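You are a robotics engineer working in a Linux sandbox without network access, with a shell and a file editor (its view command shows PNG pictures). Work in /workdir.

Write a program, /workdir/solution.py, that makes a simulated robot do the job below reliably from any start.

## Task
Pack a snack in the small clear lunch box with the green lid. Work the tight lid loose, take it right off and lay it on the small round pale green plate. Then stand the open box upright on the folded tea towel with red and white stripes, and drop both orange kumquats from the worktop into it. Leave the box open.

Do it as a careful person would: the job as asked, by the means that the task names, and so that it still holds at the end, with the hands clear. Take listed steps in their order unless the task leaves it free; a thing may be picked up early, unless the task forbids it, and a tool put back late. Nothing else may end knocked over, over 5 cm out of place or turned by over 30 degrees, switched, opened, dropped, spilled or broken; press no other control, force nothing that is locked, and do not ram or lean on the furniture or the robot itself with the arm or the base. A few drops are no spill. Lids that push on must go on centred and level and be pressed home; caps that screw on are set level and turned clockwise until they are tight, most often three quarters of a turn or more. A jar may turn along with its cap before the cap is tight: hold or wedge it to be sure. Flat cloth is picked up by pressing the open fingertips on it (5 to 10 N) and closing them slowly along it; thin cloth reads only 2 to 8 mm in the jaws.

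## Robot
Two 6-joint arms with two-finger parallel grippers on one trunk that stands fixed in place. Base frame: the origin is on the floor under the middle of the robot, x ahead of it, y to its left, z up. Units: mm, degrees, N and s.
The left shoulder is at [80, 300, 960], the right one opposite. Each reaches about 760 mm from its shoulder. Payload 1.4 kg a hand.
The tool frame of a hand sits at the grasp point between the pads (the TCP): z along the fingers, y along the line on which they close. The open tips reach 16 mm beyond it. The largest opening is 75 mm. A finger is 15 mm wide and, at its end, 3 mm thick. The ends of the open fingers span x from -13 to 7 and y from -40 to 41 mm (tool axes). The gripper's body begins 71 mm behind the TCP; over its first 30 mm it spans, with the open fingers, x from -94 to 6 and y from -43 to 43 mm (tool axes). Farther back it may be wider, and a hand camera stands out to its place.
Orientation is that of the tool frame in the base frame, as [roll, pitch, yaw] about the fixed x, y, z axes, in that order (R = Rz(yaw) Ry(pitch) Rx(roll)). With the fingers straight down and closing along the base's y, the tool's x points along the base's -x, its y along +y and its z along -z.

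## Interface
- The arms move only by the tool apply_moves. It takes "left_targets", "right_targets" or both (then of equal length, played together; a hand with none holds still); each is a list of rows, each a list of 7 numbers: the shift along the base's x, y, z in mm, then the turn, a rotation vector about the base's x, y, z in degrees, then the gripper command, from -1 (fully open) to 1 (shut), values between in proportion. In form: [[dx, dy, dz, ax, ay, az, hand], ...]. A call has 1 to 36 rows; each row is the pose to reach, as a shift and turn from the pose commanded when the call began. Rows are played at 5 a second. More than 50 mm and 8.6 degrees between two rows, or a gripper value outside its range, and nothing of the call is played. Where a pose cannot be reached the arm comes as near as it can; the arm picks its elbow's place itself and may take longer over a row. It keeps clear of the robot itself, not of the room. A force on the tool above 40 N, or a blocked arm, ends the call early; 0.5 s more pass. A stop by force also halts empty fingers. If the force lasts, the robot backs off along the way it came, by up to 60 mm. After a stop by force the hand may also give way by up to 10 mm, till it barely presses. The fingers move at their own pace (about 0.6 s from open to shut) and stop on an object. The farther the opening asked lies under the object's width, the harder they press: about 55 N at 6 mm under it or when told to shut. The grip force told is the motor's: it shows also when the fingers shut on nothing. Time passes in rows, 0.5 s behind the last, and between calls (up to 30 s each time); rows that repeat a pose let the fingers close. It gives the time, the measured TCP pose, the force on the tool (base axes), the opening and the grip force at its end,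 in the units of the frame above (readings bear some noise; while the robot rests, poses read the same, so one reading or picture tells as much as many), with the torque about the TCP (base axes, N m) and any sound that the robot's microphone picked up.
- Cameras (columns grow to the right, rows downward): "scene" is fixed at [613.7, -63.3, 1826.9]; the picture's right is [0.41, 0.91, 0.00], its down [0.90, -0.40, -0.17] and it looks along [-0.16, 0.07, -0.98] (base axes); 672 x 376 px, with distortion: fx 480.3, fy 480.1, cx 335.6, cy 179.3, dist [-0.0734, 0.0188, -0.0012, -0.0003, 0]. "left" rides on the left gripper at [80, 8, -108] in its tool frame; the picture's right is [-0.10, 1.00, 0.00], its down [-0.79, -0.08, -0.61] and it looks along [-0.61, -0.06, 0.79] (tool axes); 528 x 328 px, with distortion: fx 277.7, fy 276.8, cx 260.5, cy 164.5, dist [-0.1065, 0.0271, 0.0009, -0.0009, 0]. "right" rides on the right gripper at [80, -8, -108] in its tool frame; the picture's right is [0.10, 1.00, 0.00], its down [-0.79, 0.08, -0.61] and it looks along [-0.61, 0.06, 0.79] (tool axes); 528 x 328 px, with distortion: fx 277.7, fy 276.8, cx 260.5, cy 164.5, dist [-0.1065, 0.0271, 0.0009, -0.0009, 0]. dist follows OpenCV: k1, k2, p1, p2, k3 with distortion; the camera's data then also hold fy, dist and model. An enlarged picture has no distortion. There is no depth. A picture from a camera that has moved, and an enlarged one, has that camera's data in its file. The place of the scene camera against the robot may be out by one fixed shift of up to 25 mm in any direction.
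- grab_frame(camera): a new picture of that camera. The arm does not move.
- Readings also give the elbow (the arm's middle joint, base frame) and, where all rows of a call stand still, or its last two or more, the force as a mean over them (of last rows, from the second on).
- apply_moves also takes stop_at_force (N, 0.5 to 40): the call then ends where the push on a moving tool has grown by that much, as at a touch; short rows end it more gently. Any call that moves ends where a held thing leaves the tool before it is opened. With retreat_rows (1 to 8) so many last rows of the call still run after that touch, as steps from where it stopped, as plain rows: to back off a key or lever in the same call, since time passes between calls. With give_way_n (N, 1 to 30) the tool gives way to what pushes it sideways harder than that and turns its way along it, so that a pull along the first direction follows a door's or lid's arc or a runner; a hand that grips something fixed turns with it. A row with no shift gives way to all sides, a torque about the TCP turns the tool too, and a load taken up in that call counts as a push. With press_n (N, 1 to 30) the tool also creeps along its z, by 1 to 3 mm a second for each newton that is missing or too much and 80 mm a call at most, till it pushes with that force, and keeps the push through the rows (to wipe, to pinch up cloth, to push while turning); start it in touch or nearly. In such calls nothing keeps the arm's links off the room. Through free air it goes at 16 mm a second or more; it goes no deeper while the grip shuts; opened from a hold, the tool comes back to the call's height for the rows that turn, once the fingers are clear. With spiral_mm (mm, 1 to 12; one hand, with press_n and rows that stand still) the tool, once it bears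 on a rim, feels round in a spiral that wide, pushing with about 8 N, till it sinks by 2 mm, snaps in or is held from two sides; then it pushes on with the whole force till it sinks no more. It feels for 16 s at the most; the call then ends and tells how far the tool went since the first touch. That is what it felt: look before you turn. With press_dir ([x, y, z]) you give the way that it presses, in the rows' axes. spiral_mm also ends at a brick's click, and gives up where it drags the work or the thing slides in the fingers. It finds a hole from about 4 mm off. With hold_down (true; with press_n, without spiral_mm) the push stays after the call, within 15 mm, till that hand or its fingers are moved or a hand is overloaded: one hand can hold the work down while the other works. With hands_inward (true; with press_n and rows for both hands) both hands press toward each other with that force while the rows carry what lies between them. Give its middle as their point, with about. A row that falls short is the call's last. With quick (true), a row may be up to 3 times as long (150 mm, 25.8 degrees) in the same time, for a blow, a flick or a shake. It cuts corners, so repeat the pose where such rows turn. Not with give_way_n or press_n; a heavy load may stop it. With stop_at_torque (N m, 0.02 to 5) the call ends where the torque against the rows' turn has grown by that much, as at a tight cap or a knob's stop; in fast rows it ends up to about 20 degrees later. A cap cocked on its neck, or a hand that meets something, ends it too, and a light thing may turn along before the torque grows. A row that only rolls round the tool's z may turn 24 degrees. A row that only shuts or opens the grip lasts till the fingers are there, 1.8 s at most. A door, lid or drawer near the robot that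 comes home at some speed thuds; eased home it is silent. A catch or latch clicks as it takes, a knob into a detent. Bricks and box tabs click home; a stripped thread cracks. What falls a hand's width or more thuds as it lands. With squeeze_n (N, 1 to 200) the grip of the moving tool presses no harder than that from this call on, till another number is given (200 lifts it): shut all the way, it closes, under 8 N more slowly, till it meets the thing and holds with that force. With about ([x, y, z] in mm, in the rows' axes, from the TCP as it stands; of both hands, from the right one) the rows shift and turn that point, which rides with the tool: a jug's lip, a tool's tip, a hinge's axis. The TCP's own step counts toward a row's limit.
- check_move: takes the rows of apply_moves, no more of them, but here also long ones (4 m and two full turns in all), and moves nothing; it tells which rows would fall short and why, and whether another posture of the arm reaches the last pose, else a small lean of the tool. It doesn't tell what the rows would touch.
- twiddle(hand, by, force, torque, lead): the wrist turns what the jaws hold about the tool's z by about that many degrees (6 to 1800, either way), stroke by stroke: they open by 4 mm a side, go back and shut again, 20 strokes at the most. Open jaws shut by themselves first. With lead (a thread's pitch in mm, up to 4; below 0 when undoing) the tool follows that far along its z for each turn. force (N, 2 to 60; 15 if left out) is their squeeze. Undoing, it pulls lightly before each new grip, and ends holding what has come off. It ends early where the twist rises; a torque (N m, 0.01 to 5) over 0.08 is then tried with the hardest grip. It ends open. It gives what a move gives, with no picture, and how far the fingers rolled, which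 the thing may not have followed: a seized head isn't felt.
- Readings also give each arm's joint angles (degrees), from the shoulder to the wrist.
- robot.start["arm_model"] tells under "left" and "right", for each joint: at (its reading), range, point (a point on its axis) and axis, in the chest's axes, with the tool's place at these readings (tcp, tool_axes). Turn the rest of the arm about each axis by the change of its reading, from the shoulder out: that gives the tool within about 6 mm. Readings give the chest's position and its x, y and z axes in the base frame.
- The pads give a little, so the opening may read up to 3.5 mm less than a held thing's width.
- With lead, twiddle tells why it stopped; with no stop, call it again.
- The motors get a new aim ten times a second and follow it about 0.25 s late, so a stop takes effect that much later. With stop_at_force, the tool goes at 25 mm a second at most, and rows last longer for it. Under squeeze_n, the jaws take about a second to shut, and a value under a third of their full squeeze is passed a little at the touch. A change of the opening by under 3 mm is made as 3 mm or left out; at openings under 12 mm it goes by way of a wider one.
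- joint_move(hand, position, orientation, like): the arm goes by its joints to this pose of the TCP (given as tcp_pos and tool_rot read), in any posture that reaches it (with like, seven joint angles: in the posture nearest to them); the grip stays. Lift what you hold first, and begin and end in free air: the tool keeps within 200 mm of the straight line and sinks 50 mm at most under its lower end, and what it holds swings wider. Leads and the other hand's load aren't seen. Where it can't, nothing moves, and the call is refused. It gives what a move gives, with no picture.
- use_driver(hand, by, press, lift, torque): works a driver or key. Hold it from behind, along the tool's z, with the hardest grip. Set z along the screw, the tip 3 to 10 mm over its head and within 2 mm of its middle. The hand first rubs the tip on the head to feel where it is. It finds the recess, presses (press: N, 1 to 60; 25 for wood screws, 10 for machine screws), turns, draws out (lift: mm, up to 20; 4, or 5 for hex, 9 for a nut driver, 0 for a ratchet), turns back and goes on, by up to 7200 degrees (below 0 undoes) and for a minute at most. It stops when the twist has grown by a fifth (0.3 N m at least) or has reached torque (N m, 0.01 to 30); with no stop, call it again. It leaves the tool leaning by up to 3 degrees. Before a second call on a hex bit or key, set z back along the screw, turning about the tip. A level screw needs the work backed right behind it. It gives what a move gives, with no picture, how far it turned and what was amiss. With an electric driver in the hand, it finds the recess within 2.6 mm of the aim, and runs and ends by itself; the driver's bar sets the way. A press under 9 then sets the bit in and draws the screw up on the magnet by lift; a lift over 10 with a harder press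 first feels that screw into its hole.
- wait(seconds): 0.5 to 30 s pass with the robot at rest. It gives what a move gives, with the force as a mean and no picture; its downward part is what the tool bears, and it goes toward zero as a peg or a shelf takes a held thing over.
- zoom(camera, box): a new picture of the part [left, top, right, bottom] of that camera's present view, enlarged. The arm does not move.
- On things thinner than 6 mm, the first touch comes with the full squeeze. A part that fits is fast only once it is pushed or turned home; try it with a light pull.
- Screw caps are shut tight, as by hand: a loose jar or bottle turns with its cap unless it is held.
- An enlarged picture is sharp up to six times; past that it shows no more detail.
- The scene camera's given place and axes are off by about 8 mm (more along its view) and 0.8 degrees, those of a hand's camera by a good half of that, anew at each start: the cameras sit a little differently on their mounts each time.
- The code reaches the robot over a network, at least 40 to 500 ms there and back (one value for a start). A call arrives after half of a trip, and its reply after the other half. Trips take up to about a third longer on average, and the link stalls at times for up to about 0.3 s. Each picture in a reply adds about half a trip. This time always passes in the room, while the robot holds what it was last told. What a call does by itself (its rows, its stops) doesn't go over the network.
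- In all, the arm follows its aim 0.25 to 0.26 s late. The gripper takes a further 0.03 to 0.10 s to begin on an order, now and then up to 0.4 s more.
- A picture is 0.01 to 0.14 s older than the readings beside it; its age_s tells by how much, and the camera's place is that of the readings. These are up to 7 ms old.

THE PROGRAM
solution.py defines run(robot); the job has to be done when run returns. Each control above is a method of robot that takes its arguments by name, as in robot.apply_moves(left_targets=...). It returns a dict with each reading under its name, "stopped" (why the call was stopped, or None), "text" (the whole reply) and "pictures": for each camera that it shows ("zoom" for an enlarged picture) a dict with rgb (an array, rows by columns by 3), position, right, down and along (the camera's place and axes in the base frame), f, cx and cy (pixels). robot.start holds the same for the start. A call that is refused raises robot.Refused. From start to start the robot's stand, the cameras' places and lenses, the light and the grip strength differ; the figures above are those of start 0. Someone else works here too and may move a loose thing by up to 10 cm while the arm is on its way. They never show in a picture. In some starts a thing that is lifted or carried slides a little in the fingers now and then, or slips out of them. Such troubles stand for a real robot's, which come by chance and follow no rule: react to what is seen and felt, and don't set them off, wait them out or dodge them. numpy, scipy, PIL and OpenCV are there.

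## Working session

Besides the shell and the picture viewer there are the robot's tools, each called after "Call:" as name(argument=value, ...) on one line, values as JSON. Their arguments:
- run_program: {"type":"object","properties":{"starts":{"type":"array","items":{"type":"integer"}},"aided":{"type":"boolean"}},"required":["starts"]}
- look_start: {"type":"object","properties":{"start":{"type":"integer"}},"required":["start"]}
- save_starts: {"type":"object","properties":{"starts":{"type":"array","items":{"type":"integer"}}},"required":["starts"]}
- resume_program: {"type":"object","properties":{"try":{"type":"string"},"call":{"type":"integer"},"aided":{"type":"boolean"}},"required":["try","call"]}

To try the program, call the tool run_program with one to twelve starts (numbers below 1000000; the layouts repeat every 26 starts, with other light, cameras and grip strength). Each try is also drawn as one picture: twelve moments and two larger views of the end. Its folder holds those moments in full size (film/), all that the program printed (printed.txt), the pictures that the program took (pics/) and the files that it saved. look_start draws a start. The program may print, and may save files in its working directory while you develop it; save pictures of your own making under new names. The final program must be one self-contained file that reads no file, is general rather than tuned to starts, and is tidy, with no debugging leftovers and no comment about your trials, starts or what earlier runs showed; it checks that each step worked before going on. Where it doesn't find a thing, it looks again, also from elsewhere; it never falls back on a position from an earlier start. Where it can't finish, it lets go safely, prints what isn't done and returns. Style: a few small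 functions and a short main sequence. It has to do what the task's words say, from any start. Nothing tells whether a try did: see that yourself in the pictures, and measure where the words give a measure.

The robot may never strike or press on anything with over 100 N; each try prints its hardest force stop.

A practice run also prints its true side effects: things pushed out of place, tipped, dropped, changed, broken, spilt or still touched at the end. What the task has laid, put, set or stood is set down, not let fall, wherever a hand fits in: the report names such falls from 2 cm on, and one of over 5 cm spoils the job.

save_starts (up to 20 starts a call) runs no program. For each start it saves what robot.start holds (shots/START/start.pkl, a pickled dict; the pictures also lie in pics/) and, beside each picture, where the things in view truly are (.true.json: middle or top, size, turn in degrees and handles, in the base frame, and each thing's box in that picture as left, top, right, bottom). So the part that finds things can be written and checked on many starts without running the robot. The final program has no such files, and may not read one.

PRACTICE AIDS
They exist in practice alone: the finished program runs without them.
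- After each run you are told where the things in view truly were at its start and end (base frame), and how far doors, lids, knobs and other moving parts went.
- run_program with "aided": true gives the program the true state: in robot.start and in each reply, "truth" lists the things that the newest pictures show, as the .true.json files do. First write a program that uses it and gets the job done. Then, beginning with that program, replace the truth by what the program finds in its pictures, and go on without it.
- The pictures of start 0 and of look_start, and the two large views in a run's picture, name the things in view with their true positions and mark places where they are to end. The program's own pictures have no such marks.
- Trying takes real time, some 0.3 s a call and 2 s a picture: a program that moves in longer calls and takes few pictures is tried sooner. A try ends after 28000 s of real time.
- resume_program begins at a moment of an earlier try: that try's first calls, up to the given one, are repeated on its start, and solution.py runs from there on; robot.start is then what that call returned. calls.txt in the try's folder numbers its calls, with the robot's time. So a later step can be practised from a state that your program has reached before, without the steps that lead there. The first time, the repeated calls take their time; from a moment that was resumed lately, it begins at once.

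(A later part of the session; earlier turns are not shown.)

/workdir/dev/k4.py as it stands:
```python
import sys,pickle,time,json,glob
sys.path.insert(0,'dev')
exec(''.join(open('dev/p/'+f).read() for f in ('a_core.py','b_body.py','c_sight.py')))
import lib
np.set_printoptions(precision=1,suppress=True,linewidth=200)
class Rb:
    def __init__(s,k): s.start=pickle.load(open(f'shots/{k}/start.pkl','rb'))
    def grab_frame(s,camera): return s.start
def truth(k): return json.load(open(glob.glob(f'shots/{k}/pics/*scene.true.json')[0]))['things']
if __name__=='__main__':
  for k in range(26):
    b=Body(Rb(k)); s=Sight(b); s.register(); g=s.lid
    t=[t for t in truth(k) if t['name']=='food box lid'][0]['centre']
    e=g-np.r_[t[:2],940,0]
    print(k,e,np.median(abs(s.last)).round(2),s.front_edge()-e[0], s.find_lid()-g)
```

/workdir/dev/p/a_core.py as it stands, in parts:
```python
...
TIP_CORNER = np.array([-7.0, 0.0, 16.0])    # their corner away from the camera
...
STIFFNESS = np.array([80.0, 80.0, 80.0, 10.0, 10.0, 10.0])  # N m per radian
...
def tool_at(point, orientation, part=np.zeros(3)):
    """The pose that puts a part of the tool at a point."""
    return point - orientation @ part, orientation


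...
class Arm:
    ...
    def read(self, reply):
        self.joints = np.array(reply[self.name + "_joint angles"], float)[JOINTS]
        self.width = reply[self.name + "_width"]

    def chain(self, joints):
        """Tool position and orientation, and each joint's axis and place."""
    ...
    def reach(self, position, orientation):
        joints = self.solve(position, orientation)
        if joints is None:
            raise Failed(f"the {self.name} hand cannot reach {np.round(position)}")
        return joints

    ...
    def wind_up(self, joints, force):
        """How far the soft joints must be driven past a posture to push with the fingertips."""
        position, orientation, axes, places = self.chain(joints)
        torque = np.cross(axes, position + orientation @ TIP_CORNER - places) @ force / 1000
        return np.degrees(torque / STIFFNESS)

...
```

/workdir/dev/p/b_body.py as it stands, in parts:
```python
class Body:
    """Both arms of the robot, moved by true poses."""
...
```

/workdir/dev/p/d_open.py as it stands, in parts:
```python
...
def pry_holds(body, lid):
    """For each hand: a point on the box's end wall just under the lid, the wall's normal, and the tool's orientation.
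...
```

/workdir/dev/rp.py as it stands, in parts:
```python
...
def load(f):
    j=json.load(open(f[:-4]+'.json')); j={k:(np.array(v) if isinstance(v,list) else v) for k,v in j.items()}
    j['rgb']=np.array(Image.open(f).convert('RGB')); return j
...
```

```bash
cd /workdir; ls dev | tr '\n' ' '; echo; ls runs/010_start0; for r in runs/0{04,05,06,07,08,09,10,11,12,13}_start0 runs/01[4-9]_start? runs/020_start0; do echo "$r calls=$(wc -l < $r/calls.txt) pops=$(grep -c 'pop' $r/printed.txt) $(grep -m1 -n 'pop' $r/printed.txt | cut -c1-100)"; done; for k in 6 9 10; do echo == $k; sed -n '/CK cal/,/CK loose/p' runs/025_start$k/log.txt | grep -v "stand_off.*608\|see lid\|refine"| cut -c1-150; done
```

```text
c1.py c2.py c3.py c4.py cal_all.pkl e1.py e10.py e2.py e3.py e4.py e5.py e6.py e7.py e8.py e9.py f1.py k1.py k10.py k11.py k12.py k13.py k14.py k15.py k16.py k2.py k3.py k4.py k5.py k6.py k7.py k8.py k9.py kin.py lib.py m1.png m2.png mk.sh mont.py p pics.py rp.py rs.sh t1.py t2.py t3.py t4.py t5.py t6.py t7.py t_dbg.py t_wrap.py v.png vis.py 
calls.txt
film
film.png
pics
printed.txt
solution.py
runs/004_start0 calls=19 pops=0 
runs/005_start0 calls=32 pops=0 
runs/006_start0 calls=25 pops=0 
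runs/007_start0 calls=19 pops=0 
runs/008_start0 calls=21 pops=0 
runs/009_start0 calls=23 pops=0 
runs/010_start0 calls=32 pops=0 
runs/011_start0 calls=126 pops=0 
runs/012_start0 calls=27 pops=1 10:['heard: pop']
runs/013_start0 calls=50 pops=0 
runs/014_start0 calls=75 pops=0 
runs/014_start1 calls=75 pops=0 
runs/014_start2 calls=75 pops=0 
runs/015_start0 calls=52 pops=0 
runs/015_start1 calls=55 pops=0 
runs/015_start2 calls=49 pops=0 
runs/016_start0 calls=69 pops=0 
runs/017_start0 calls=32 pops=0 
runs/018_start0 calls=50 pops=1 5:    ['heard: pop'] 78.8
runs/019_start0 calls=73 pops=1 20:    ['heard: pop'] 120.3
runs/020_start0 calls=75 pops=1 11:    ['heard: pop'] 129.0
== 6
CK cal call 22
[ 627.6 -118.9  937.8    0.8] 495.6069587812285
24 54s stand_off:586<home_in:556 l [584.4 -15.4 980.4] w0.0 F[-4  3  0] | r [ 584.3 -221.5  977.4] w0.0 F[0 0 2]
      T food box [620, -128, 903] y0 t0
      T food box lid [620, -128, 938] y0 t0
32 63s squeeze:597<loosen_lid:611 l [597.9 -48.6 920.8] w0.0 F[-6  5  1] | r [ 602.4 -192.3  918.7] w0.0 F[ 0 -2  1]
      T food box [618, -122, 915] y3 t10
      T kum0 [530, -31, 883] y0 t4
      T food box lid [617, -116, 949] y3 t10
33 66s squeeze:597<loosen_lid:612 l [581.9 -53.5 885.4] w0.0 F[-1 13  2] | r [ 600.5 -178.5  941.3] w0.0 F[  1 -12   1]
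      T food box [617, -121, 920] y6 t15
      T kum0 [528, -33, 882] y-1 t17
      T food box lid [616, -112, 954] y6 t15
34 68s loosen_lid:613<persist:764 r [ 605.6 -177.5  964.4] w21.5 F[  3 -11   3]
      T food box [615, -125, 903] y6 t0
      T kum0 [529, -36, 882] y-3 t28
      T food box lid [615, -125, 938] y6 t0
35 71s stand_off:586<loosen_lid:614 l [605.4 -28.7 907. ] w0.0 F[ 2 -1 -2] | r [ 609.1 -209.3  912.4] w0.0 F[-3  1  2]
39 75s squeeze:597<loosen_lid:611 l [585.3 -48.3 918.2] w0.0 F[-3  4  1] | r [ 606.2 -190.3  920.6] w0.0 F[ 3 -4 -1]
      T food box [608, -115, 928] y15 t23
      T kum0 [525, -41, 882] y7 t55
      T food box lid [605, -102, 961] y15 t23
40 78s squeeze:597<loosen_lid:612 l [562.9 -64.1 886.5] w0.0 F[-4 16  1] | r [ 604.6 -166.1  971.8] w0.0 F[  5 -12   5]
      T food box [598, -103, 947] y28 t43
      T kum0 [519, -49, 883] y57 t92
      T food box lid [589, -82, 973] y28 t43
41 81s loosen_lid:613<persist:764 r [ 601.8 -154.  1005.3] w20.5 F[  5 -10  12]
      T food box [611, -118, 903] y13 t0
      T kum0 [528, -42, 882] y-5 t47
      T food box lid [611, -118, 938] y13 t0
42 84s stand_off:586<loosen_lid:614 l [592.8 -28.9 917.6] w0.0 F[ 4 -3 -2] | r [ 610.  -207.5  909.4] w0.0 F[-2  0  2]
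49 92s squeeze:597<loosen_lid:611 l [576.8 -45.2 928.2] w0.0 F[-4  5  1] | r [ 609.6 -184.8  916.9] w0.0 F[ 6 -2 -3]
50 95s squeeze:597<loosen_lid:612 l [574.  -51.4 928.7] w0.0 F[-7 22  5] | r [ 603.  -177.7  918.1] w0.0 F[  4 -21   0]
   !! 51 ['heard: pop'] None 97.5 loosen_lid:613<persist:764
      T food box lid [611, -118, 940] y9 t1
51 98s loosen_lid:613<persist:764 r [ 605.1 -177.5  925.3] w21.8 F[  4 -19   0]
      T food box [597, -129, 915] y12 t10
      T food box lid [595, -122, 951] y12 t10
52 100s stand_off:586<loosen_lid:614 l [561.  -54.9 924.9] w0.0 F[3 0 0] | r [ 593.6 -191.6  939.2] w0.0 F[ 0 -2  1]
      T food box [595, -128, 903] y9 t0
      T food box lid [595, -127, 939] y11 t0
54 103s stand_off:586<loosen_lid:617 l [549.  -10.4 977.7] w0.0 F[ 3 -2  0] | r [ 606.2 -210.9  982.1] w0.0 F[ 0  1 -1]
CK loose call 54
== 9
CK cal call 22
[ 625.7 -125.6  939.2    0.3] 491.7222525283296
24 44s stand_off:586<home_in:556 l [579.  -22.1 975.3] w0.0 F[-4  3  2] | r [ 581.1 -233.3  977.4] w0.0 F[ 1 -1  2]
30 47s squeeze:597<loosen_lid:611 l [600.5 -54.3 920.9] w0.0 F[-4  5  0] | r [ 602.1 -198.9  922.8] w0.0 F[-2 -2  1]
      T food box [621, -128, 905] y1 t2
      T food box lid [621, -127, 940] y1 t2
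31 50s squeeze:597<loosen_lid:612 l [587.3 -59.3 894.3] w0.0 F[ 0 14  2] | r [ 601.  -191.6  927.6] w0.0 F[  4 -15   0]
      T food box [619, -124, 911] y3 t6
      T food box lid [618, -121, 945] y3 t6
32 52s loosen_lid:613<persist:764 r [ 602.8 -188.3  944.3] w22.0 F[  1 -13   2]
      T food box [619, -127, 903] y4 t0
      T food box lid [619, -127, 938] y4 t0
39 59s squeeze:597<loosen_lid:611 l [592.7 -52.3 917.9] w0.0 F[-6  6  2] | r [ 605.3 -196.6  921.7] w0.0 F[ 3 -2 -1]
      T food box [606, -111, 944] y24 t41
      T kum0 [520, -41, 882] y19 t67
      T food box lid [599, -90, 971] y24 t41
40 61s squeeze:597<loosen_lid:612 l [558.5 -84.3 888.6] w0.0 F[-5 13  4] | r [ 605.9 -161.7  995.4] w0.0 F[ 5 -9  9]
      T food box [601, -106, 950] y25 t47
      T food box lid [590, -82, 974] y25 t47
41 64s loosen_lid:613<persist:764 r [ 599.3 -152.9 1017.3] w20.8 F[ 4 -9 12]
      T food box [617, -123, 903] y10 t0
      T kum0 [526, -36, 882] y3 t28
      T food box lid [617, -123, 938] y10 t0
42 66s stand_off:586<loosen_lid:614 l [599.8 -33.2 915.5] w0.0 F[ 2 -2 -2] | r [ 610.7 -211.6  914.7] w0.0 F[-1  0  2]
47 70s squeeze:597<loosen_lid:611 l [583.8 -52.8 926.6] w0.0 F[-3  4  3] | r [ 611.7 -194.8  921.9] w0.0 F[-2  0  0]
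48 73s squeeze:597<loosen_lid:612 l [580.7 -60.5 927.9] w0.0 F[-7 24  5] | r [ 606.3 -188.   923.8] w0.0 F[  3 -19  -2]
   !! 49 ['heard: pop'] None 75.3 loosen_lid:613<persist:764
      T food box lid [618, -123, 943] y8 t3
49 75s loosen_lid:613<persist:764 r [ 608.  -187.2  932.1] w21.8 F[  6 -20   0]
      T food box [618, -122, 903] y9 t0
      T food box lid [618, -121, 939] y10 t0
50 78s stand_off:586<loosen_lid:614 l [589.4 -35.  919.9] w0.0 F[ 4 -3 -2] | r [ 619.6 -214.9  915.8] w0.0 F[-1  1  0]
52 80s stand_off:586<loosen_lid:617 l [560.1 -18.1 984.4] w0.0 F[ 3 -2 -2] | r [ 597.7 -225.3  976.4] w0.0 F[ 4  0 -1]
CK loose call 52
== 10
CK cal call 22
[607.3 -27.1 938.3   0.6] 487.3017803589065
24 46s stand_off:586<home_in:556 l [562.7  80.8 972.9] w0.0 F[0 1 2] | r [ 565.2 -136.   974.8] w0.0 F[1 0 2]
      T food box [622, -32, 903] y0 t0
      T food box lid [622, -32, 938] y0 t0
33 52s squeeze:597<loosen_lid:611 l [581.5  43.1 921.8] w0.0 F[-4  3  1] | r [582.2 -98.5 921.5] w0.0 F[-4 -3  2]
      T food box [622, -26, 917] y0 t11
      T food box lid [622, -19, 951] y0 t11
34 54s squeeze:597<loosen_lid:612 l [564.2  39.2 885.9] w0.0 F[ 0 12  2] | r [580.3 -82.6 949.6] w0.0 F[ -1 -11   0]
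      T food box [618, -25, 931] y5 t25
      T kum0 [526, 65, 882] y-3 t28
      T food box lid [617, -10, 962] y5 t25
35 56s loosen_lid:613<persist:764 r [582.  -75.9 988.4] w21.1 F[ 1 -9  4]
      T food box [617, -29, 903] y2 t0
      T kum0 [528, 65, 882] y-2 t28
      T food box lid [617, -29, 938] y2 t0
36 59s stand_off:586<loosen_lid:614 l [589.3  66.5 912.7] w0.0 F[-1 -1 -3] | r [ 585.3 -114.7  913.2] w0.0 F[0 0 2]
      T food box [619, -32, 903] y3 t0
      T food box lid [619, -32, 938] y3 t0
44 66s squeeze:597<loosen_lid:611 l [577.9  42.  925.6] w0.0 F[-4  3  2] | r [ 582.3 -100.   919.8] w0.0 F[-4 -3  1]
45 68s squeeze:597<loosen_lid:612 l [574.2  32.7 926.4] w0.0 F[ 3 16  6] | r [579.2 -92.6 921. ] w0.0 F[  1 -17  -3]
   !! 46 ['heard: pop'] None 70.3 loosen_lid:613<persist:764
      T food box lid [619, -32, 942] y3 t3
46 70s loosen_lid:613<persist:764 r [581.3 -92.4 930. ] w21.8 F[ -1 -16  -1]
      T food box lid [619, -30, 939] y4 t0
47 73s stand_off:586<loosen_lid:614 l [580.1  60.3 914.2] w0.0 F[-1  0  1] | r [ 588.6 -116.2  912.4] w0.0 F[-3 -1  2]
49 74s stand_off:586<loosen_lid:617 l [557.9  77.4 979.8] w0.0 F[ 2 -2 -1] | r [ 564.6 -134.3  975.8] w0.0 F[4 2 0]
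CK loose call 49
```

```bash
cd /workdir; for i in 7 8 9 10; do echo "=== e$i"; cat dev/e$i.py | head -60 | cut -c1-200; done
```

```text
=== e7
def run(robot):
    L=Arm(robot,'left'); Rr=Arm(robot,'right'); L.k=Kin(robot,'left')
    with quiet(): L.go([400,300,1000],aim(0,10),g=1)
    tip=np.array([0,0,16.])
    for t,roll in ((5,0),(20,0),(35,0),(45,0),(58,0),(20,90),(40,90),(55,90),(45,-115)):
        T=aim(0,t,roll); c=np.array([515.,300,870]); P=c-T@tip
        if roll: c=np.array([530.,300,870]); P=c-T@tip
        with quiet():
            L.go(P+[0,0,60],T); L.go(P+[0,0,0],T)
        out=[]
        for Y in (0,1,2,3,4,5,6,7,8,9):
            p,R=L.k.loaded(P,T,np.array([0,Y,-8]),tip)
            with quiet(): r=L.go(p,R,step=10,hold=2)
            d=L.mp+L.mR@tip-c
            if Y==0: d0=d; F0=L.F
            out.append(round(d[1]-d0[1],1))
            if out[-1]>12 or r['stopped']: break
        print(t,roll,np.round(T.T@[0,0,-1],2),'z',round(d0[2],1),F0,[float(o) for o in out],r['stopped'])
        with quiet(): L.go(P+[0,0,0],T); L.go(P+[0,0,60],T)
=== e8
def run(robot):
    L,Rr=setup(robot); tip=np.array([-7,0,16.])
    dual(L,Rr,lambda a:dict(p=np.array([400,-300*a.s,1000]),R=aim(0,10),g=1))
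    for a in (L,Rr): a.T=aim(55*a.s,55); a.c=np.array([615,-130-72*a.s,912.]); a.P=a.c-a.T@tip
    dual(L,Rr,lambda a:dict(p=a.P+[-20,-25*a.s,70],R=a.T))
    dual(L,Rr,lambda a:dict(p=a.P+[0,-15*a.s,-4],R=a.T))
    dual(L,Rr,lambda a:push(a,[0,4*a.s,0],tip),n=4)
    dual(L,Rr,lambda a:push(a,[0,4*a.s,0],tip,[-65,-5,0]),n=8)
    dual(L,Rr,lambda a:dict(p=a.P+[-65,-5-20*a.s,10],R=a.T),n=5)
    dual(L,Rr,lambda a:dict(p=a.P+[-85,-5-30*a.s,70],R=a.T))
    b=show(robot,'moved'); b=thing(b,'food box')[0]['centre']
    for lead in (4,):
        for a in (L,Rr): a.T=spreader2(a.s,55,82,lead-(2 if a.s>0 else 0)); a.c=np.array([b[0]-28,b[1]-72*a.s,922.]); a.P=a.c-a.T@tip
        dual(L,Rr,lambda a:dict(p=a.P+[-20,-25*a.s,50],R=a.T))
        dual(L,Rr,lambda a:dict(p=a.P+[0,-15*a.s,-4],R=a.T))
        state('near',L,Rr,tip)
        for P in (3,8,13):
            dual(L,Rr,lambda a:push(a,[0,P*a.s,0],tip,[0,0,-3]),n=6,hold=2); state(P,L,Rr,tip)
        show(robot,'sq','left'); show(robot,'sq','right')
        for w in (13,17,21,25,29):
            dual(L,Rr,lambda a:dict(g=1-2*w/75),n=3); state(w,L,Rr,tip)
            show(robot,'w','right')
        show(robot,'w','left')
    zoom_at(robot,[560,-130,900],80)
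=== e9
def run(robot):
    L,Rr=setup(robot); tip=np.array([-7,0,16.])
    b=thing(robot.start,'food box')[0]['centre']
    dual(L,Rr,lambda a:dict(p=np.array([400,-300*a.s,1000]),R=aim(0,10),g=1))
    for a in (L,Rr): a.T=aim(55*a.s,55); a.c=np.array([b[0]-5,b[1]-72*a.s,912.]); a.P=a.c-a.T@tip
    dual(L,Rr,lambda a:dict(p=a.P+[-20,-25*a.s,70],R=a.T))
    dual(L,Rr,lambda a:dict(p=a.P+[0,-15*a.s,-4],R=a.T))
    dual(L,Rr,lambda a:push(a,[0,4*a.s,0],tip),n=4)
    dual(L,Rr,lambda a:push(a,[0,4*a.s,0],tip,[-65,-5,0]),n=8)
    dual(L,Rr,lambda a:dict(p=a.P+[-65,-5-20*a.s,10],R=a.T),n=5)
    dual(L,Rr,lambda a:dict(p=a.P+[-85,-5-30*a.s,70],R=a.T))
    first=True
    for P in (4,6,8,10,12,14):
        b=thing(robot.grab_frame(camera='scene'),'food box')[0]['centre']
        for a in (L,Rr): a.T=spreader2(a.s,55,82,2) if a.s>0 else aim(-55,55); a.c=np.array([b[0]-28,b[1]-72*a.s,922.]); a.P=a.c-a.T@tip
        if first: dual(L,Rr,lambda a:dict(p=a.P+[-20,-25*a.s,50],R=a.T,g=1))
        first=False
        dual(L,Rr,lambda a:dict(p=a.P+[0,-15*a.s,-4],R=a.T,g=1),hold=2)
        dual(L,Rr,lambda a:push(a,[0,3*a.s,0],tip,[0,0,-3]),n=4)
        dual(L,Rr,lambda a:push(a,[0,P*a.s,0],tip,[0,0,-3]),n=6,hold=2); state(P,L,Rr,tip)
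        r=dual(L,Rr,lambda a:dict(g=1-2*24/75) if a.s>0 else {},n=5); state('open',L,Rr,tip)
        show(robot,'w','right')
        if 'pop' in r['text']: print('POP at',P); return
        dual(L,Rr,lambda a:dict(p=a.P+[0,-15*a.s,15],R=a.T),n=6)
=== e10
def run(robot):
    import pickle
    L,Rr=setup(robot); rng=np.random.default_rng(1)
    b=np.array(thing(robot.start,'food box lid')[0]['centre'])
    dual(L,Rr,lambda a:dict(p=np.array([380,-300*a.s,1020]),R=aim(0,10),g=1))
    data=[]
    for a in (L,Rr):
        home=(a.p.copy(),a.R.copy())
        pic=robot.start['pictures'][a.name]; R0=Rot.from_euler('xyz',robot.start[a.name+'_tool_rot'],degrees=True).as_matrix()
        C=R0.T@np.c_[pic['right'],pic['down'],pic['along']]; c=R0.T@(pic['position']-robot.start[a.name+'_tcp_pos'])
        for roll,n in ((0,7),(-90*a.s,7),(90*a.s,4)):
            k=0
            while k<n:
                R=aim(rng.uniform(-20,70)*a.s,rng.uniform(0,55) if roll==0 else rng.uniform(45,95),roll+rng.uniform(-15,15))
                ray=R@C@np.array([rng.uniform(-.5,.5),rng.uniform(-.38,-.3),1]); ray/=np.linalg.norm(ray)
                if ray[2]>-0.35: continue
                p=b-ray*rng.uniform(230,320)-R@c
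                H=p+hand_pts()@R.T
                q,e=a.k.ik(p,R)
                if e>.1 or H[:,2].min()<965 or p[0]<330 or p[0]>680 or (H[:,1]*a.s).max()>130 or q[3]<25: continue
                k+=1
                with quiet(): r=a.go(p,R,hold=1)
                g=robot.grab_frame(camera=a.name)
                data.append(dict(hand=a.name,q=r[a.name+'_joint angles'],p=a.mp,R=a.mR,pic=g['pictures'][a.name],truth=g['truth'],F=a.F,stop=r['stopped']))
                if r['stopped']: print(r['stopped'])
        with quiet(): a.go(*home)
    pickle.dump(dict(start=robot.start,data=data),open('cal.pkl','wb'))
```

```bash
cd /workdir; for r in 008 009 010 012; do echo "=== $r"; tail -22 runs/${r}_start0/printed.txt | cut -c1-170; done; python3 - <<'E'
import json,glob
d=json.load(open(glob.glob('/workdir/shots/0/pics/*scene.true.json')[0]))
for t in d['things']:
    if 'food' in t['name']: print(t)
E
```

```text
=== 008
    dev [-1.5  6.1  2.7] [ 0.4 -0.9  1.5]
P11 l at [576.8 -54.2 931.3] err [ 32.8  49.5 -17.6] aerr [ 4.1  1.5 10.3] F [-5.1 12.1  1.1] w 0.0 41.0 
P11 r at [ 582.7 -207.3  931.4] err [ 25.2 -48.6  -1.7] aerr [ -3.5  -1.  -10.5] F [-0.1 -9.8  1.1] w 0.0 40.9 
    dev [-8.  -9.1  2.6] [-0.7 -0.3 -2. ]
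    dev [-1.7  7.4  3.2] [ 0.5 -0.9  1.7]
sq [('food box', [616.0, -131.0, 903.0], -85.0, 0), ('food box lid', [617.0, -131.0, 938.0], -85.0, 0)]
sq [('food box', [616.0, -131.0, 903.0], -85.0, 0), ('food box lid', [617.0, -131.0, 938.0], -85.0, 0)]
w13 l at [577.1 -53.5 931. ] err [ 33.1  50.2 -17.9] aerr [ 4.2  1.6 10.3] F [-3.9 12.2  0. ] w 0.0 40.5 
w13 r at [ 584.7 -208.   934.3] err [ 27.2 -49.3   1.2] aerr [ -3.1  -1.6 -10.8] F [ -0.3 -10.   -0.2] w 12.7 0.1 
w [('food box', [616.0, -130.0, 904.0], -86.0, 1), ('food box lid', [616.0, -131.0, 939.0], -86.0, 1)]
w17 l at [577.2 -53.4 931. ] err [ 33.2  50.3 -17.9] aerr [ 4.2  1.6 10.4] F [-4.  11.5  1.4] w 0.0 40.8 
w17 r at [ 585.2 -208.4  934.6] err [ 27.7 -49.7   1.5] aerr [ -3.4  -1.8 -10.9] F [-0.6 -9.4  0.5] w 16.3 0.0 
w [('food box', [616.0, -130.0, 904.0], -86.0, 1), ('food box lid', [616.0, -131.0, 939.0], -86.0, 1)]
w21 l at [577.3 -53.3 930.9] err [ 33.3  50.4 -18. ] aerr [ 4.2  1.6 10.4] F [-3.1 11.6  0.4] w 0.0 40.7 
w21 r at [ 585.8 -208.9  935.2] err [ 28.3 -50.2   2.1] aerr [ -3.4  -2.  -11. ] F [ 0.4 -8.2  0.9] w 21.1 0.1 
w [('food box', [616.0, -130.0, 905.0], -87.0, 1), ('food box lid', [616.0, -131.0, 940.0], -87.0, 1)]
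w25 l at [577.4 -53.1 930.9] err [ 33.4  50.6 -18. ] aerr [ 4.2  1.6 10.4] F [-4.  11.   0.9] w 0.0 41.1 
w25 r at [ 586.2 -209.2  935.3] err [ 28.7 -50.5   2.2] aerr [ -3.6  -2.1 -11. ] F [  2.  -10.1   0. ] w 24.7 0.1 
w [('food box', [616.0, -130.0, 905.0], -87.0, 2), ('food box lid', [616.0, -131.0, 940.0], -87.0, 2)]
w29 l at [577.4 -53.1 930.9] err [ 33.4  50.6 -18. ] aerr [ 4.2  1.6 10.4] F [-4.1 11.1  1.2] w 0.0 40.8 
w29 r at [ 586.2 -209.7  935.3] err [ 28.7 -51.    2.2] aerr [ -3.6  -2.1 -11.1] F [ 2.1 -9.2 -0.2] w 28.3 0.0 
w [('food box', [616.0, -130.0, 906.0], -87.0, 2), ('food box lid', [616.0, -131.0, 941.0], -87.0, 2)]
=== 009
x [('food box', [619.0, -131.0, 910.0], -89.0, 6), ('food box lid', [619.0, -134.0, 945.0], -89.0, 6)]
x [('food box', [619.0, -131.0, 910.0], -89.0, 6), ('food box lid', [619.0, -134.0, 945.0], -89.0, 6)]
=== 010
 l at [400.7 298.5 994.5] err [ 0.7 -1.5 -5.5] aerr [ 0.   0.8 -0.2] F [ 5.8 -0.6  1. ] w 0.0 40.6 
 r at [ 399.4 -300.1  995. ] err [-0.6 -0.1 -5. ] aerr [0.3 0.9 0.1] F [-0.7 -0.5 -2.7] w 0.0 41.0 
3 0 [([-3.8, -5.0, 4.5], [-4.4, 5.2, 1.3]), ([-0.7, 4.1, 2.5], [0.7, -3.2, 1.8])] None
10 0 [([-5.9, -8.4, 5.5], [-3.0, 10.1, 0.9]), ([-1.7, 7.2, 2.9], [-0.3, -8.0, -0.9])] None
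10 -1 [([-8.2, -7.8, -2.1], [-0.8, 8.9, 0.7]), ([-3.3, 7.9, -0.7], [0.3, -8.6, 0.7])] None
10 -2 [([-11.1, -7.3, -8.9], [-0.2, 9.9, 2.5]), ([-6.0, 7.7, -6.7], [-0.4, -8.1, 2.1])] None
10 -3 [([-11.7, -7.3, -11.0], [-3.8, 9.8, 4.3]), ([-8.0, 7.7, -11.0], [-0.4, -8.2, 2.7])] None
10 -4 [([-12.5, -7.0, -12.3], [-2.0, 10.0, 4.3]), ([-8.2, 7.7, -12.2], [-0.1, -8.4, 2.4])] None
10 -5 [([-13.0, -6.9, -13.8], [1.1, 8.8, 5.4]), ([-8.5, 7.6, -13.2], [-1.1, -7.4, 4.5])] None
10 -6 [([-14.1, -6.8, -15.5], [-0.3, 9.5, 6.7]), ([-9.2, 8.0, -14.5], [-0.1, -8.4, 5.0])] None
end [('food box', [617.0, -130.0, 903.0], -87.0, 0), ('food box lid', [617.0, -130.0, 938.0], -87.0, 0)]
3 0 [([1.1, 3.1, 3.7], [-5.7, 6.4, -0.5]), ([2.6, -2.5, 4.2], [3.1, -5.6, 2.6])] None
10 0 [([-0.1, 0.2, 4.5], [-7.8, 14.9, -1.4]), ([2.8, 0.9, 4.8], [-1.3, -10.8, 1.4])] None
10 -1 [([-0.3, 0.4, 4.2], [-3.9, 13.0, 0.8]), ([2.7, 0.9, 4.4], [-2.1, -9.7, 2.2])] None
10 -2 [([-0.2, 0.3, 3.6], [-4.2, 12.9, 2.3]), ([2.5, 0.7, 3.8], [-3.4, -10.0, 1.1])] None
10 -3 [([-0.3, 0.4, 3.1], [-4.6, 11.6, 2.7]), ([2.5, 0.7, 3.5], [1.0, -10.7, 4.4])] None
10 -4 [([-0.4, 0.4, 2.8], [-0.6, 10.8, 5.6]), ([2.1, 0.8, 3.4], [-1.8, -9.8, 4.1])] None
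10 -5 [([-0.5, 0.6, 2.4], [1.0, 9.7, 6.8]), ([2.1, 0.8, 3.1], [-0.6, -9.8, 4.3])] None
10 -6 [([-0.6, 0.7, 1.7], [-4.7, 13.1, 5.4]), ([1.8, 0.8, 2.5], [-0.7, -10.5, 6.8])] None
10 -7 [([-0.6, 0.0, 0.7], [-1.6, 10.3, 6.8]), ([-11.9, -0.4, -25.6], [3.3, -8.8, 3.5])] None
end [('food box', [623.0, -131.0, 903.0], -88.0, 0), ('food box lid', [623.0, -131.0, 938.0], -88.0, 0)]
=== 012
moved [('food box', [571.0, -134.0, 903.0], -91.0, 0), ('food box lid', [571.0, -134.0, 938.0], -91.0, 0)]
near l [-2.9 14.3 -3.9] [0.1 0.6 0.1] F[-3.2  2.4  3.8] w0.0 | r [ -2.9 -15.1  -2.7] [-0.2 -0.   0.2] F[-4.4 -0.3  2.8] w0.0
3 l [-5.  -3.9  1.5] [-0.5 -0.4 -1.4] F[-3.1  5.8  1.7] w0.0 | r [-3.1  4.5 -1.1] [ 0.1 -0.2  1.7] F[-0.6 -3.1  1.2] w0.0
8 l [-5.7 -5.9  2.1] [-0.6 -0.5 -1.6] F[-2.8  7.9  1.1] w0.0 | r [-3.6  6.2 -0.7] [ 0.5 -0.3  1.7] F[ 0.1 -8.  -0.1] w0.0
13 l [-6.6 -7.9  4. ] [-0.9 -0.8 -1.9] F[-2.4 12.4  0.3] w0.0 | r [-3.9  8.1 -0.6] [ 0.7 -0.2  1.9] F[  0.7 -12.1   0.2] w0.0
sq [('food box', [574.0, -136.0, 904.0], -91.0, 1), ('food box lid', [574.0, -137.0, 939.0], -91.0, 1)]
sq [('food box', [574.0, -136.0, 904.0], -91.0, 1), ('food box lid', [574.0, -137.0, 939.0], -91.0, 1)]
13 l [-6.1 -8.2  6.8] [-1.1 -1.4 -1.9] F[-2.9 12.2  1.1] w12.2 | r [-1.6  7.3  4. ] [-0.3 -1.8  2.2] F[ 0.3 -9.8 -0.1] w13.0
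w [('food box', [573.0, -137.0, 904.0], -91.0, 1), ('food box lid', [573.0, -137.0, 939.0], -91.0, 1)]
['heard: pop']
17 l [-6.2 -8.3  6.8] [-1.1 -1.4 -1.8] F[-2.4 13.2  0.6] w17.0 | r [-1.   6.6  5.3] [-0.3 -2.2  1.9] F[  2.4 -11.8  -0.2] w16.8
w [('food box', [573.0, -137.0, 904.0], -90.0, 1), ('food box lid', [573.0, -138.0, 941.0], -90.0, 2)]
21 l [-6.2 -8.3  6.7] [-1.1 -1.4 -1.8] F[-2.5 12.   1.2] w21.1 | r [-0.4  6.2  6.8] [-0.4 -2.6  1.9] F[  1.8 -11.5   0.5] w20.4
w [('food box', [573.0, -137.0, 904.0], -90.0, 0), ('food box lid', [573.0, -138.0, 942.0], -90.0, 3)]
25 l [-6.1 -8.3  7.2] [-1.2 -1.5 -1.7] F[-1.9 12.6  1.1] w24.7 | r [0.1 6.1 8.4] [-0.4 -3.1  1.8] F[  1.9 -11.5  -0.1] w24.2
w [('food box', [573.0, -137.0, 903.0], -90.0, 0), ('food box lid', [573.0, -137.0, 943.0], -90.0, 3)]
29 l [-5.2 -8.3  8.8] [-1.3 -1.7 -1.7] F[-2.  11.6  0. ] w28.6 | r [ 0.8  6.2 10.1] [-0.5 -3.6  1.7] F[  1.8 -11.6   0.7] w28.8
w [('food box', [573.0, -137.0, 903.0], -90.0, 0), ('food box lid', [573.0, -137.0, 940.0], -89.0, 1)]
w [('food box', [573.0, -137.0, 903.0], -90.0, 0), ('food box lid', [573.0, -137.0, 940.0], -89.0, 1)]
{'name': 'food box', 'centre': [620.0, -130.0, 903.0], 'size': [144.0, 104.0, 66.0], 'yaw': -90.0, 'tilt': 0, 'foot_top_z': [870.0, 936.0]}
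{'name': 'food box lid', 'centre': [620.0, -130.0, 938.0], 'size': [150.0, 110.0, 4.0], 'yaw': -90.0, 'tilt': 0, 'foot_top_z': [936.0, 940.0], 'box': [258, 243, 359, 334]}
```

```bash
cd /workdir; for r in 009 010 011; do echo "=== $r"; sed -n '/^def run/,$p' runs/${r}_start0/solution.py | head -32 | cut -c1-220; done; grep -A8 "def spreader2\|def hand_pts" runs/013_start0/solution.py | cut -c1-200; cat runs/011_start0/printed.txt | cut -c1-150
```

```text
=== 009
def run(robot):
    r=show(robot,'x','left')
    robot.zoom(camera='left',box=[160,80,360,205])
    robot.zoom(camera='right',box=[160,80,360,205])
    robot.wait(seconds=10)
    show(robot,'x','left')
=== 010
def run(robot):
    L=Arm(robot,'left'); Rr=Arm(robot,'right'); L.k=Kin(robot,'left'); Rr.k=Kin(robot,'right')
    L.s=-1; Rr.s=1
    both(L,Rr,dict(p=[400,300,1000],R=aim(0,10),g=1),dict(p=[400,-300,1000],R=aim(0,10),g=1),n=4)
    def tg(f): return [f(a) for a in (L,Rr)]
    import io,contextlib
    for mode in (0,1):
        tip=np.array([6,0,16.])
        b=thing(robot.grab_frame(camera='scene'),'food box')[0]['centre']
        for a in (L,Rr):
            a.T=spreader(a.s,30,58,5) if mode==0 else aim(55*a.s,55); a.c=np.array([b[0]-20,b[1]-72*a.s,916.]); a.P=a.c-a.T@tip
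        with contextlib.redirect_stdout(io.StringIO()):
            both(L,Rr,*tg(lambda a:dict(p=a.P+[-20,-25*a.s,70],R=a.T)),n=16)
            both(L,Rr,*tg(lambda a:dict(p=a.P+[0,-15*a.s,-4],R=a.T)),n=4)
        for P,Z in ((3,0),(10,0),(10,-1),(10,-2),(10,-3),(10,-4),(10,-5),(10,-6),(10,-7),(0,0)):
            t=[]
            for a in (L,Rr):
                p,R=a.k.loaded(a.P+[0,0,-3],a.T,np.array([0,P*a.s,Z]),tip); t.append(dict(p=p,R=R))
            with contextlib.redirect_stdout(io.StringIO()):
                r=both(L,Rr,*t,n=6,hold=2)
            print(P,Z,[(np.round(a.mp+a.mR@tip-a.c,1).tolist(),a.F.tolist()) for a in (L,Rr)],r['stopped'])
            if P and min((a.mp+a.mR@tip-a.c)[2] for a in (L,Rr))<-14:
                with contextlib.redirect_stdout(io.StringIO()): both(L,Rr,*tg(lambda a:dict(p=a.P,R=a.T)),n=6)
                break
        show(robot,'end')
        with contextlib.redirect_stdout(io.StringIO()):
            both(L,Rr,*tg(lambda a:dict(p=a.P+[0,-20*a.s,5],R=a.T)),n=4)
            both(L,Rr,*tg(lambda a:dict(p=a.P+[-20,-25*a.s,70],R=a.T)),n=4)
=== 011
def run(robot):
    L=Arm(robot,'left'); Rr=Arm(robot,'right'); L.k=Kin(robot,'left')
    with quiet(): L.go([400,300,1000],aim(0,10),g=1)
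    tip=np.array([0,0,16.])
    for t,roll in ((5,0),(20,0),(35,0),(45,0),(58,0),(20,90),(40,90),(55,90),(45,-115)):
        T=aim(0,t,roll); c=np.array([515.,300,870]); P=c-T@tip
        if roll: c=np.array([530.,300,870]); P=c-T@tip
        with quiet():
            L.go(P+[0,0,60],T); L.go(P+[0,0,0],T)
        out=[]
        for Y in (0,1,2,3,4,5,6,7,8,9):
            p,R=L.k.loaded(P,T,np.array([0,Y,-8]),tip)
            with quiet(): r=L.go(p,R,step=10,hold=2)
            d=L.mp+L.mR@tip-c
            if Y==0: d0=d; F0=L.F
            out.append(round(d[1]-d0[1],1))
            if out[-1]>12 or r['stopped']: break
        print(t,roll,np.round(T.T@[0,0,-1],2),'z',round(d0[2],1),F0,[float(o) for o in out],r['stopped'])
        with quiet(): L.go(P+[0,0,0],T); L.go(P+[0,0,60],T)
def spreader2(side,az,t,lead,flip=-1):
    az,t=np.radians([az*side,t]); z=np.array([np.cos(az)*np.sin(t),np.sin(az)*np.sin(t),-np.cos(t)])
    n=np.array([0,side,0.]); up=np.cross(z,n); up*=np.sign(up[2]); up/=np.linalg.norm(up)
    x=np.cross(up,z); x*=np.sign(x@n)
    a=np.arcsin(np.sin(np.radians(lead))/(x@n))
    up=up*np.cos(a)-x*np.sin(a)
    return frame(z,up*side*flip)
def hand_pts(w=0):
    P=[]
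    for x in np.linspace(-100,8,12):
        for s in (-1,1):
            for z in (-71,-85,-101): P.append([x,s*45,z])
            P.append([x,s*(w/2+32),-68])
    for f in np.linspace(0,1,8):
        for x0,x1 in ((-8,-90),(6,8)):
            for s in (-1,1): P.append([x0+(x1-x0)*f,s*(w/2+3+29*f**1.3),16-84*f])
5 0 [0.09 0.   1.  ] z -0.6 [4.1 0.6 9.4] [0.0, 1.3, 1.8, 2.0, 2.3, 2.9, 3.3, 5.5, 9.1, 11.7] None
20 0 [0.34 0.   0.94] z -0.7 [-1.6 -0.1  7.2] [0.0, 2.2, 2.7, 3.2, 3.5, 3.9, 4.3, 4.6, 5.2, 7.9] None
35 0 [0.57 0.   0.82] z -0.6 [-1.8  0.   7.2] [0.0, 1.9, 2.8, 3.2, 3.7, 4.0, 4.6, 4.9, 5.3, 7.0] None
45 0 [0.71 0.   0.71] z -0.8 [-0.7  0.2 10.4] [0.0, 2.3, 3.0, 3.4, 4.0, 4.3, 4.6, 4.9, 5.3, 6.4] None
58 0 [0.85 0.   0.53] z -0.8 [-2.6  0.4  9.9] [0.0, 1.9, 2.4, 2.8, 3.4, 3.5, 3.9, 4.1, 4.8, 8.4] None
20 90 [ 0.   -0.34  0.94] z -2.7 [ 1.2 -1.1  8.3] [0.0, 2.0, 2.7, 3.3, 4.0, 4.5, 4.8, 7.1, 8.5, 16.2] None
40 90 [ 0.   -0.64  0.77] z -4.0 [-0.8  0.7  6.5] [0.0, 2.1, 3.1, 3.9, 4.2, 4.7, 5.0, 6.2, 8.5, 10.7] None
55 90 [ 0.   -0.82  0.57] z -4.6 [-0.3  0.6  8.3] [0.0, 2.4, 3.4, 3.8, 4.2, 4.6, 5.0, 6.7, 9.8, 13.2] None
45 -115 [-0.3   0.64  0.71] z -1.9 [3.7 1.4 5.3] [0.0, 1.6, 3.6, 4.1, 4.4, 4.8, 8.6, 11.7, 15.6] None
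```

```bash
cd /workdir; cat runs/013_start0/printed.txt | cut -c1-150 | head -20; for r in 017 018; do echo "=== $r";  sed -n '/^def run/,$p' runs/${r}_start0/solution.py | head -22 | cut -c1-200; head -24 runs/${r}_start0/printed.txt | cut -c1-170; done
```

```text
4 l [-0.9 -4.3  3.6] [-1.  -0.7 -0.9] F[-2.8  4.1  0.2] w0.0 | r [-3.1  3.8 -3.5] [0.3 0.4 1.1] F[-1.2 -4.1 -0.3] w0.0
open l [-0.8 -4.1  3.4] [-0.9 -0.7 -0.8] F[-0.8  5.3 -0.8] w0.0 | r [-0.   3.2  2.3] [-0.2 -1.2  1. ] F[ 0.3 -2.5 -0.6] w24.0
w [('food box', [573.0, -137.0, 904.0], -89.0, 0), ('food box lid', [573.0, -137.0, 939.0], -89.0, 0)]
6 l [-2.8 -6.   5.1] [-1.2 -0.4 -1.1] F[-4.1  7.5 -0.2] w0.0 | r [-2.3  4.1 -0.7] [ 0.3 -0.4  1.3] F[-2.  -4.6  2. ] w0.0
open l [-2.8 -5.7  5. ] [-1.1 -0.4 -0.9] F[-4.5  7.8 -0.3] w0.0 | r [0.8 3.5 7.3] [-0.3 -2.3  1.1] F[ 0.5 -5.3  2.7] w24.0
w [('food box', [572.0, -139.0, 904.0], -88.0, 1), ('food box lid', [572.0, -139.0, 939.0], -88.0, 1)]
8 l [-2.9 -6.2  6.8] [-1.3 -0.7 -1.1] F[-1.8  8.9  0.6] w0.0 | r [-2.   4.7 -0.1] [ 0.3 -0.5  1.3] F[-0.5 -9.  -0.3] w0.0
open l [-2.9 -6.4  7. ] [-1.4 -0.8 -1.1] F[-2.3  8.3  0.7] w0.0 | r [0.7 3.7 7.3] [-0.1 -2.4  1.1] F[ 0.9 -7.   1.2] w24.0
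w [('food box', [574.0, -141.0, 903.0], -88.0, 0), ('food box lid', [574.0, -142.0, 938.0], -88.0, 0)]
10 l [-2.8 -7.1  6.4] [-1.6 -0.6 -1.4] F[-1.  10.1  1.6] w0.0 | r [-3.2  6.1 -2.3] [0.4 0.1 1.6] F[ 1.3 -8.3 -1. ] w0.0
open l [-2.6 -7.3  6.8] [-1.7 -0.7 -1.3] F[-0.3  8.5  1.1] w0.0 | r [-0.1  5.2  5.9] [-0.3 -2.7  1.7] F[-0.6 -8.2 -0.1] w23.8
w [('food box', [573.0, -143.0, 905.0], -88.0, 2), ('food box lid', [573.0, -144.0, 940.0], -88.0, 2)]
12 l [-2.8 -8.8  9.6] [-1.5 -0.9 -1.4] F[-4.2 13.9  0.6] w0.0 | r [-2.8  6.3 -0.4] [ 0.5 -0.5  1.6] F[ -0.3 -10.6   1.1] w0.0
open l [-2.7 -8.7  9.7] [-1.5 -0.9 -1.4] F[-5.  13.4  0.4] w0.0 | r [0.2 5.5 8. ] [-0.4 -2.5  1.5] F[  0.4 -10.3   0.7] w24.0
w [('food box', [570.0, -145.0, 906.0], -88.0, 3), ('food box lid', [570.0, -147.0, 941.0], -88.0, 3)]
14 l [ -4.1 -10.4  11.5] [-2.3 -1.  -1.8] F[-3.  14.2  1. ] w0.0 | r [-3.6  6.8 -0.2] [ 0.3 -0.6  2. ] F[  1.9 -13.5  -0.7] w0.0
open l [ -3.9 -10.8  11.9] [-2.4 -1.1 -1.8] F[-3.  14.1  0.3] w0.0 | r [-4.2  6.6 -3.7] [0.3 0.5 1.9] F[  1.4 -13.1  -0.8] w23.5
w [('food box', [567.0, -146.0, 911.0], -87.0, 6), ('food box lid', [567.0, -150.0, 946.0], -87.0, 6)]
=== 017
def run(robot):
    body=Body(Counted(robot)); rest(body); sight=calibrate(body); ck('cal',body,sight)
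    print('lid',sight.lid,tb(),'\n',sight.state[:30])
    edge=sight.front_edge(); lid=sight.lid; goal=np.r_[edge+2+BOX[0]/2,lid[1],lid[2],0]
    print('edge',edge)
    drag_box(body,lid,goal)
    lid=sight.find_lid(); print('goal',goal,'lid',lid,tb())
    H=pry_holds(body,lid,4)
    stand_off(body,H,30,55,20)
    for a in body.arms: print(a.name,sight.refine(a.name),np.median(abs(sight.last)).round(2),sight.lid,a.offsets)
    ck('hover',body,sight)
    for lead in (4,):
        H=pry_holds(body,sight.lid,lead)
        stand_off(body,H,14,-4,within=2)
        H={a:(p-4*Z,n,T) for a,(p,n,T) in H.items()}
        squeeze(body,H,3); squeeze(body,H,12); print('P',tips(body,H),forces(body))
        for w in (4,8,12,16,20,24,28):
            body.play({},dict.fromkeys(body.arms,w),least=2); print(w,tips(body,H),forces(body))
            if w in (12,20,28): zoom_tip(body,'left'); zoom_tip(body,'right')
        sight.grab('scene'); print(tb())
CK cal call 21
lid [ 617.7 -134.6  939.4   -0.5] box [620.0, -130.0, 903.0] y0 t0 lid [620.0, -130.0, 938.0] y0 t0 
 [  0.3  -0.6   0.9  -0.9  -0.7   0.9  -1.    0.4  -0.4   2.1  -0.2   3.3   6.6  -0.   -6.1  -0.4  -0.1  -0.    1.6  -0.1  -7.9   0.1  -0.1   0.1 -13.2  -9.  -12.9  -0.  
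edge 497.719069152777
goal [ 551.7 -134.6  939.4    0. ] lid [ 562.3 -133.6  939.4   -0.8] box [565.0, -130.0, 903.0] y0 t0 lid [565.0, -130.0, 938.0] y0 t0
left True 0.14 [ 562.4 -133.   940.2   -1.4] [ 0.5 -0.5  0.7 -0.8 -0.6  0.9]
right True 0.18 [ 562.  -132.9  939.3   -1.4] [-1.  -0.2  0.   2.2 -0.2  3.3]
CK hover call 32
Traceback (most recent call last):
  File "solution.py", line 567, in run
    stand_off(body,H,14,-4,within=2)
    ~~~~~~~~~^^^^^^^^^^^^^^^^^^^^^^^
  File "solution.py", line 471, in stand_off
    body.move({arm: touching(point + out * normal + up * Z - back * X, orientation)
    ~~~~~~~~~^^^^^^^^^^^^^^^^^^^^^^^^^^^^^^^^^^^^^^^^^^^^^^^^^^^^^^^^^^^^^^^^^^^^^^
  File "solution.py", line 208, in move
    goals = {arm: arm.reach(*pose) for arm, pose in poses.items()}
                  ~~~~~~~~~^^^^^^^
=== 018
def run(robot):
    body,sight,_=restore(robot)
    for lead in (4,):
        H=pry_holds(body,sight.lid,lead)
        stand_off(body,H,14,-4,within=2)
        H={a:(p-4*Z,n,T) for a,(p,n,T) in H.items()}
        squeeze(body,H,3); squeeze(body,H,12); print('P',tips(body,H),forces(body))
        for w in (4,8,12,16,20,24,28):
            body.play({},dict.fromkeys(body.arms,w),least=2); print(w,tips(body,H),forces(body))
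            if w in (12,20,28): zoom_tip(body,'left'); zoom_tip(body,'right')
        sight.grab('scene'); print(tb())
P l d[-5.3 -5.1  0.8] a[-0.   0.1 -1.4] w0.0 | r d[-3.6  6.6  1.8] a[0.1 0.1 1.4] w0.0 F [-1.3, 11.2, -0.5] [-3.4, -10.6, 1.9] g 41.2 42.3
4 l d[-4.  -4.3  3.3] a[-0.3 -0.6 -1.2] w4.3 | r d[-3.7  7.4  3.5] a[ 0.  -0.4  1.5] w3.8 F [-2.0, 12.0, 2.2] [-0.8, -9.4, 1.0] g 0.1 0.0
8 l d[-4.  -4.3  3.3] a[-0.3 -0.6 -1.2] w6.7 | r d[-3.4  6.8  4.1] a[-0.2 -1.2  1.5] w7.4 F [-3.0, 12.9, 2.1] [-0.6, -10.7, 1.4] g 0.1 0.0
12 l d[-3.9 -4.1  5.3] a[-0.5 -1.1 -1.1] w11.3 | r d[-3.5  7.   5.6] a[-0.3 -1.7  1.6] w12.7 F [-3.0, 12.2, 2.4] [-1.6, -10.4, 0.1] g 0.1 0.0
    ['heard: pop'] 78.8
16 l d[-3.6 -3.9  5.7] a[-0.6 -1.2 -1. ] w15.6 | r d[-3.2  6.8  6.9] a[-0.4 -2.1  1.5] w15.6 F [-1.9, 12.0, 2.6] [-0.6, -11.2, 1.1] g 0.0 0.0
20 l d[-3.7 -3.8  6.6] a[-0.7 -1.3 -1. ] w18.5 | r d[-2.9  6.5  8.4] a[-0.4 -2.5  1.4] w19.4 F [-1.3, 12.4, 2.2] [-1.2, -10.8, 0.7] g 0.1 0.1
24 l d[-3.6 -3.9 10.7] a[-1.  -2.1 -1. ] w25.0 | r d[-2.8  6.5 10.7] a[-0.5 -3.1  1.4] w24.7 F [-1.6, 11.6, 2.5] [-0.8, -10.6, 0.4] g 0.0 0.0
28 l d[-3.4 -4.  11.1] a[-1.1 -2.3 -1. ] w27.6 | r d[-2.4  6.1 11.3] a[-0.4 -3.1  1.5] w27.6 F [-2.4, 12.0, 2.9] [-2.0, -9.8, 2.2] g 0.1 0.1
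box [570.0, -129.0, 903.0] y-3 t0 lid [569.0, -129.0, 945.0] y-2 t6
```

```bash
cd /workdir; cat > dev/k17.py <<'E'
from k4 import *
exec(open('dev/p/d_open.py').read())
b=Body(Rb(0))
print(b.left.limits.T)
for y in (-130,-80,-30):
  for arm,(point,normal,R) in pry_holds(b,np.array([620,y,940,0.])).items():
    q=arm.reach(*tool_at(point,R,TIP_CORNER)); print(y,arm.name,q, 'wind20',arm.wind_up(q,-20*normal))
    if y==-80:
      p,o,ax,pl=arm.chain(q); J=np.cross(ax,p+o@TIP_CORNER-pl).T/1000
      C=J@np.diag(1/STIFFNESS)@J.T*1000; print('   compliance mm/N',C.round(2).tolist())
E
python3 dev/k17.py; grep -n "left_joint\|joint" runs/025_start10/calls.txt | head -2; sed -n '34,35p' runs/025_start10/calls.txt | cut -c1-600
```

```text
[[-148.  -88.    2.  -88.    2. -118.]
 [ 173.  118.  175.   88.  178.  118.]]
-130 left [ 29.4  42.   98.  -29.7  63.  -99.5] wind20 [  7.6  -0.2  -1.6  -4.6 -15.2  -1.1]
-130 right [ -4.1  34.8 119.7 -49.2  31.9 -84.6] wind20 [  7.6   0.    0.3   0.5 -15.6   0.3]
-80 left [  23.8   38.   104.9  -31.5   57.7 -101.8] wind20 [  7.6  -0.2  -1.4  -3.9 -15.3  -1.1]
   compliance mm/N [[4.01, 3.2, 2.92], [3.2, 5.57, -1.77], [2.92, -1.77, 12.28]]
-80 right [  3.1  35.1 120.1 -52.4  38.8 -81.6] wind20 [  7.6  -0.   -0.2  -0.3 -15.6   0.3]
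   compliance mm/N [[2.9, -2.62, 2.21], [-2.62, 5.4, 0.49], [2.21, 0.49, 9.67]]
-30 left [  17.7   34.9  110.   -31.9   52.1 -104.7] wind20 [  7.6  -0.2  -1.1  -3.  -15.4  -1.1]
-30 right [ 10.1  36.3 118.7 -53.7  45.7 -79.4] wind20 [  7.6  -0.1  -0.6  -1.  -15.6   0.3]
34 54.1 s apply_moves
35 56.3 s apply_moves
```

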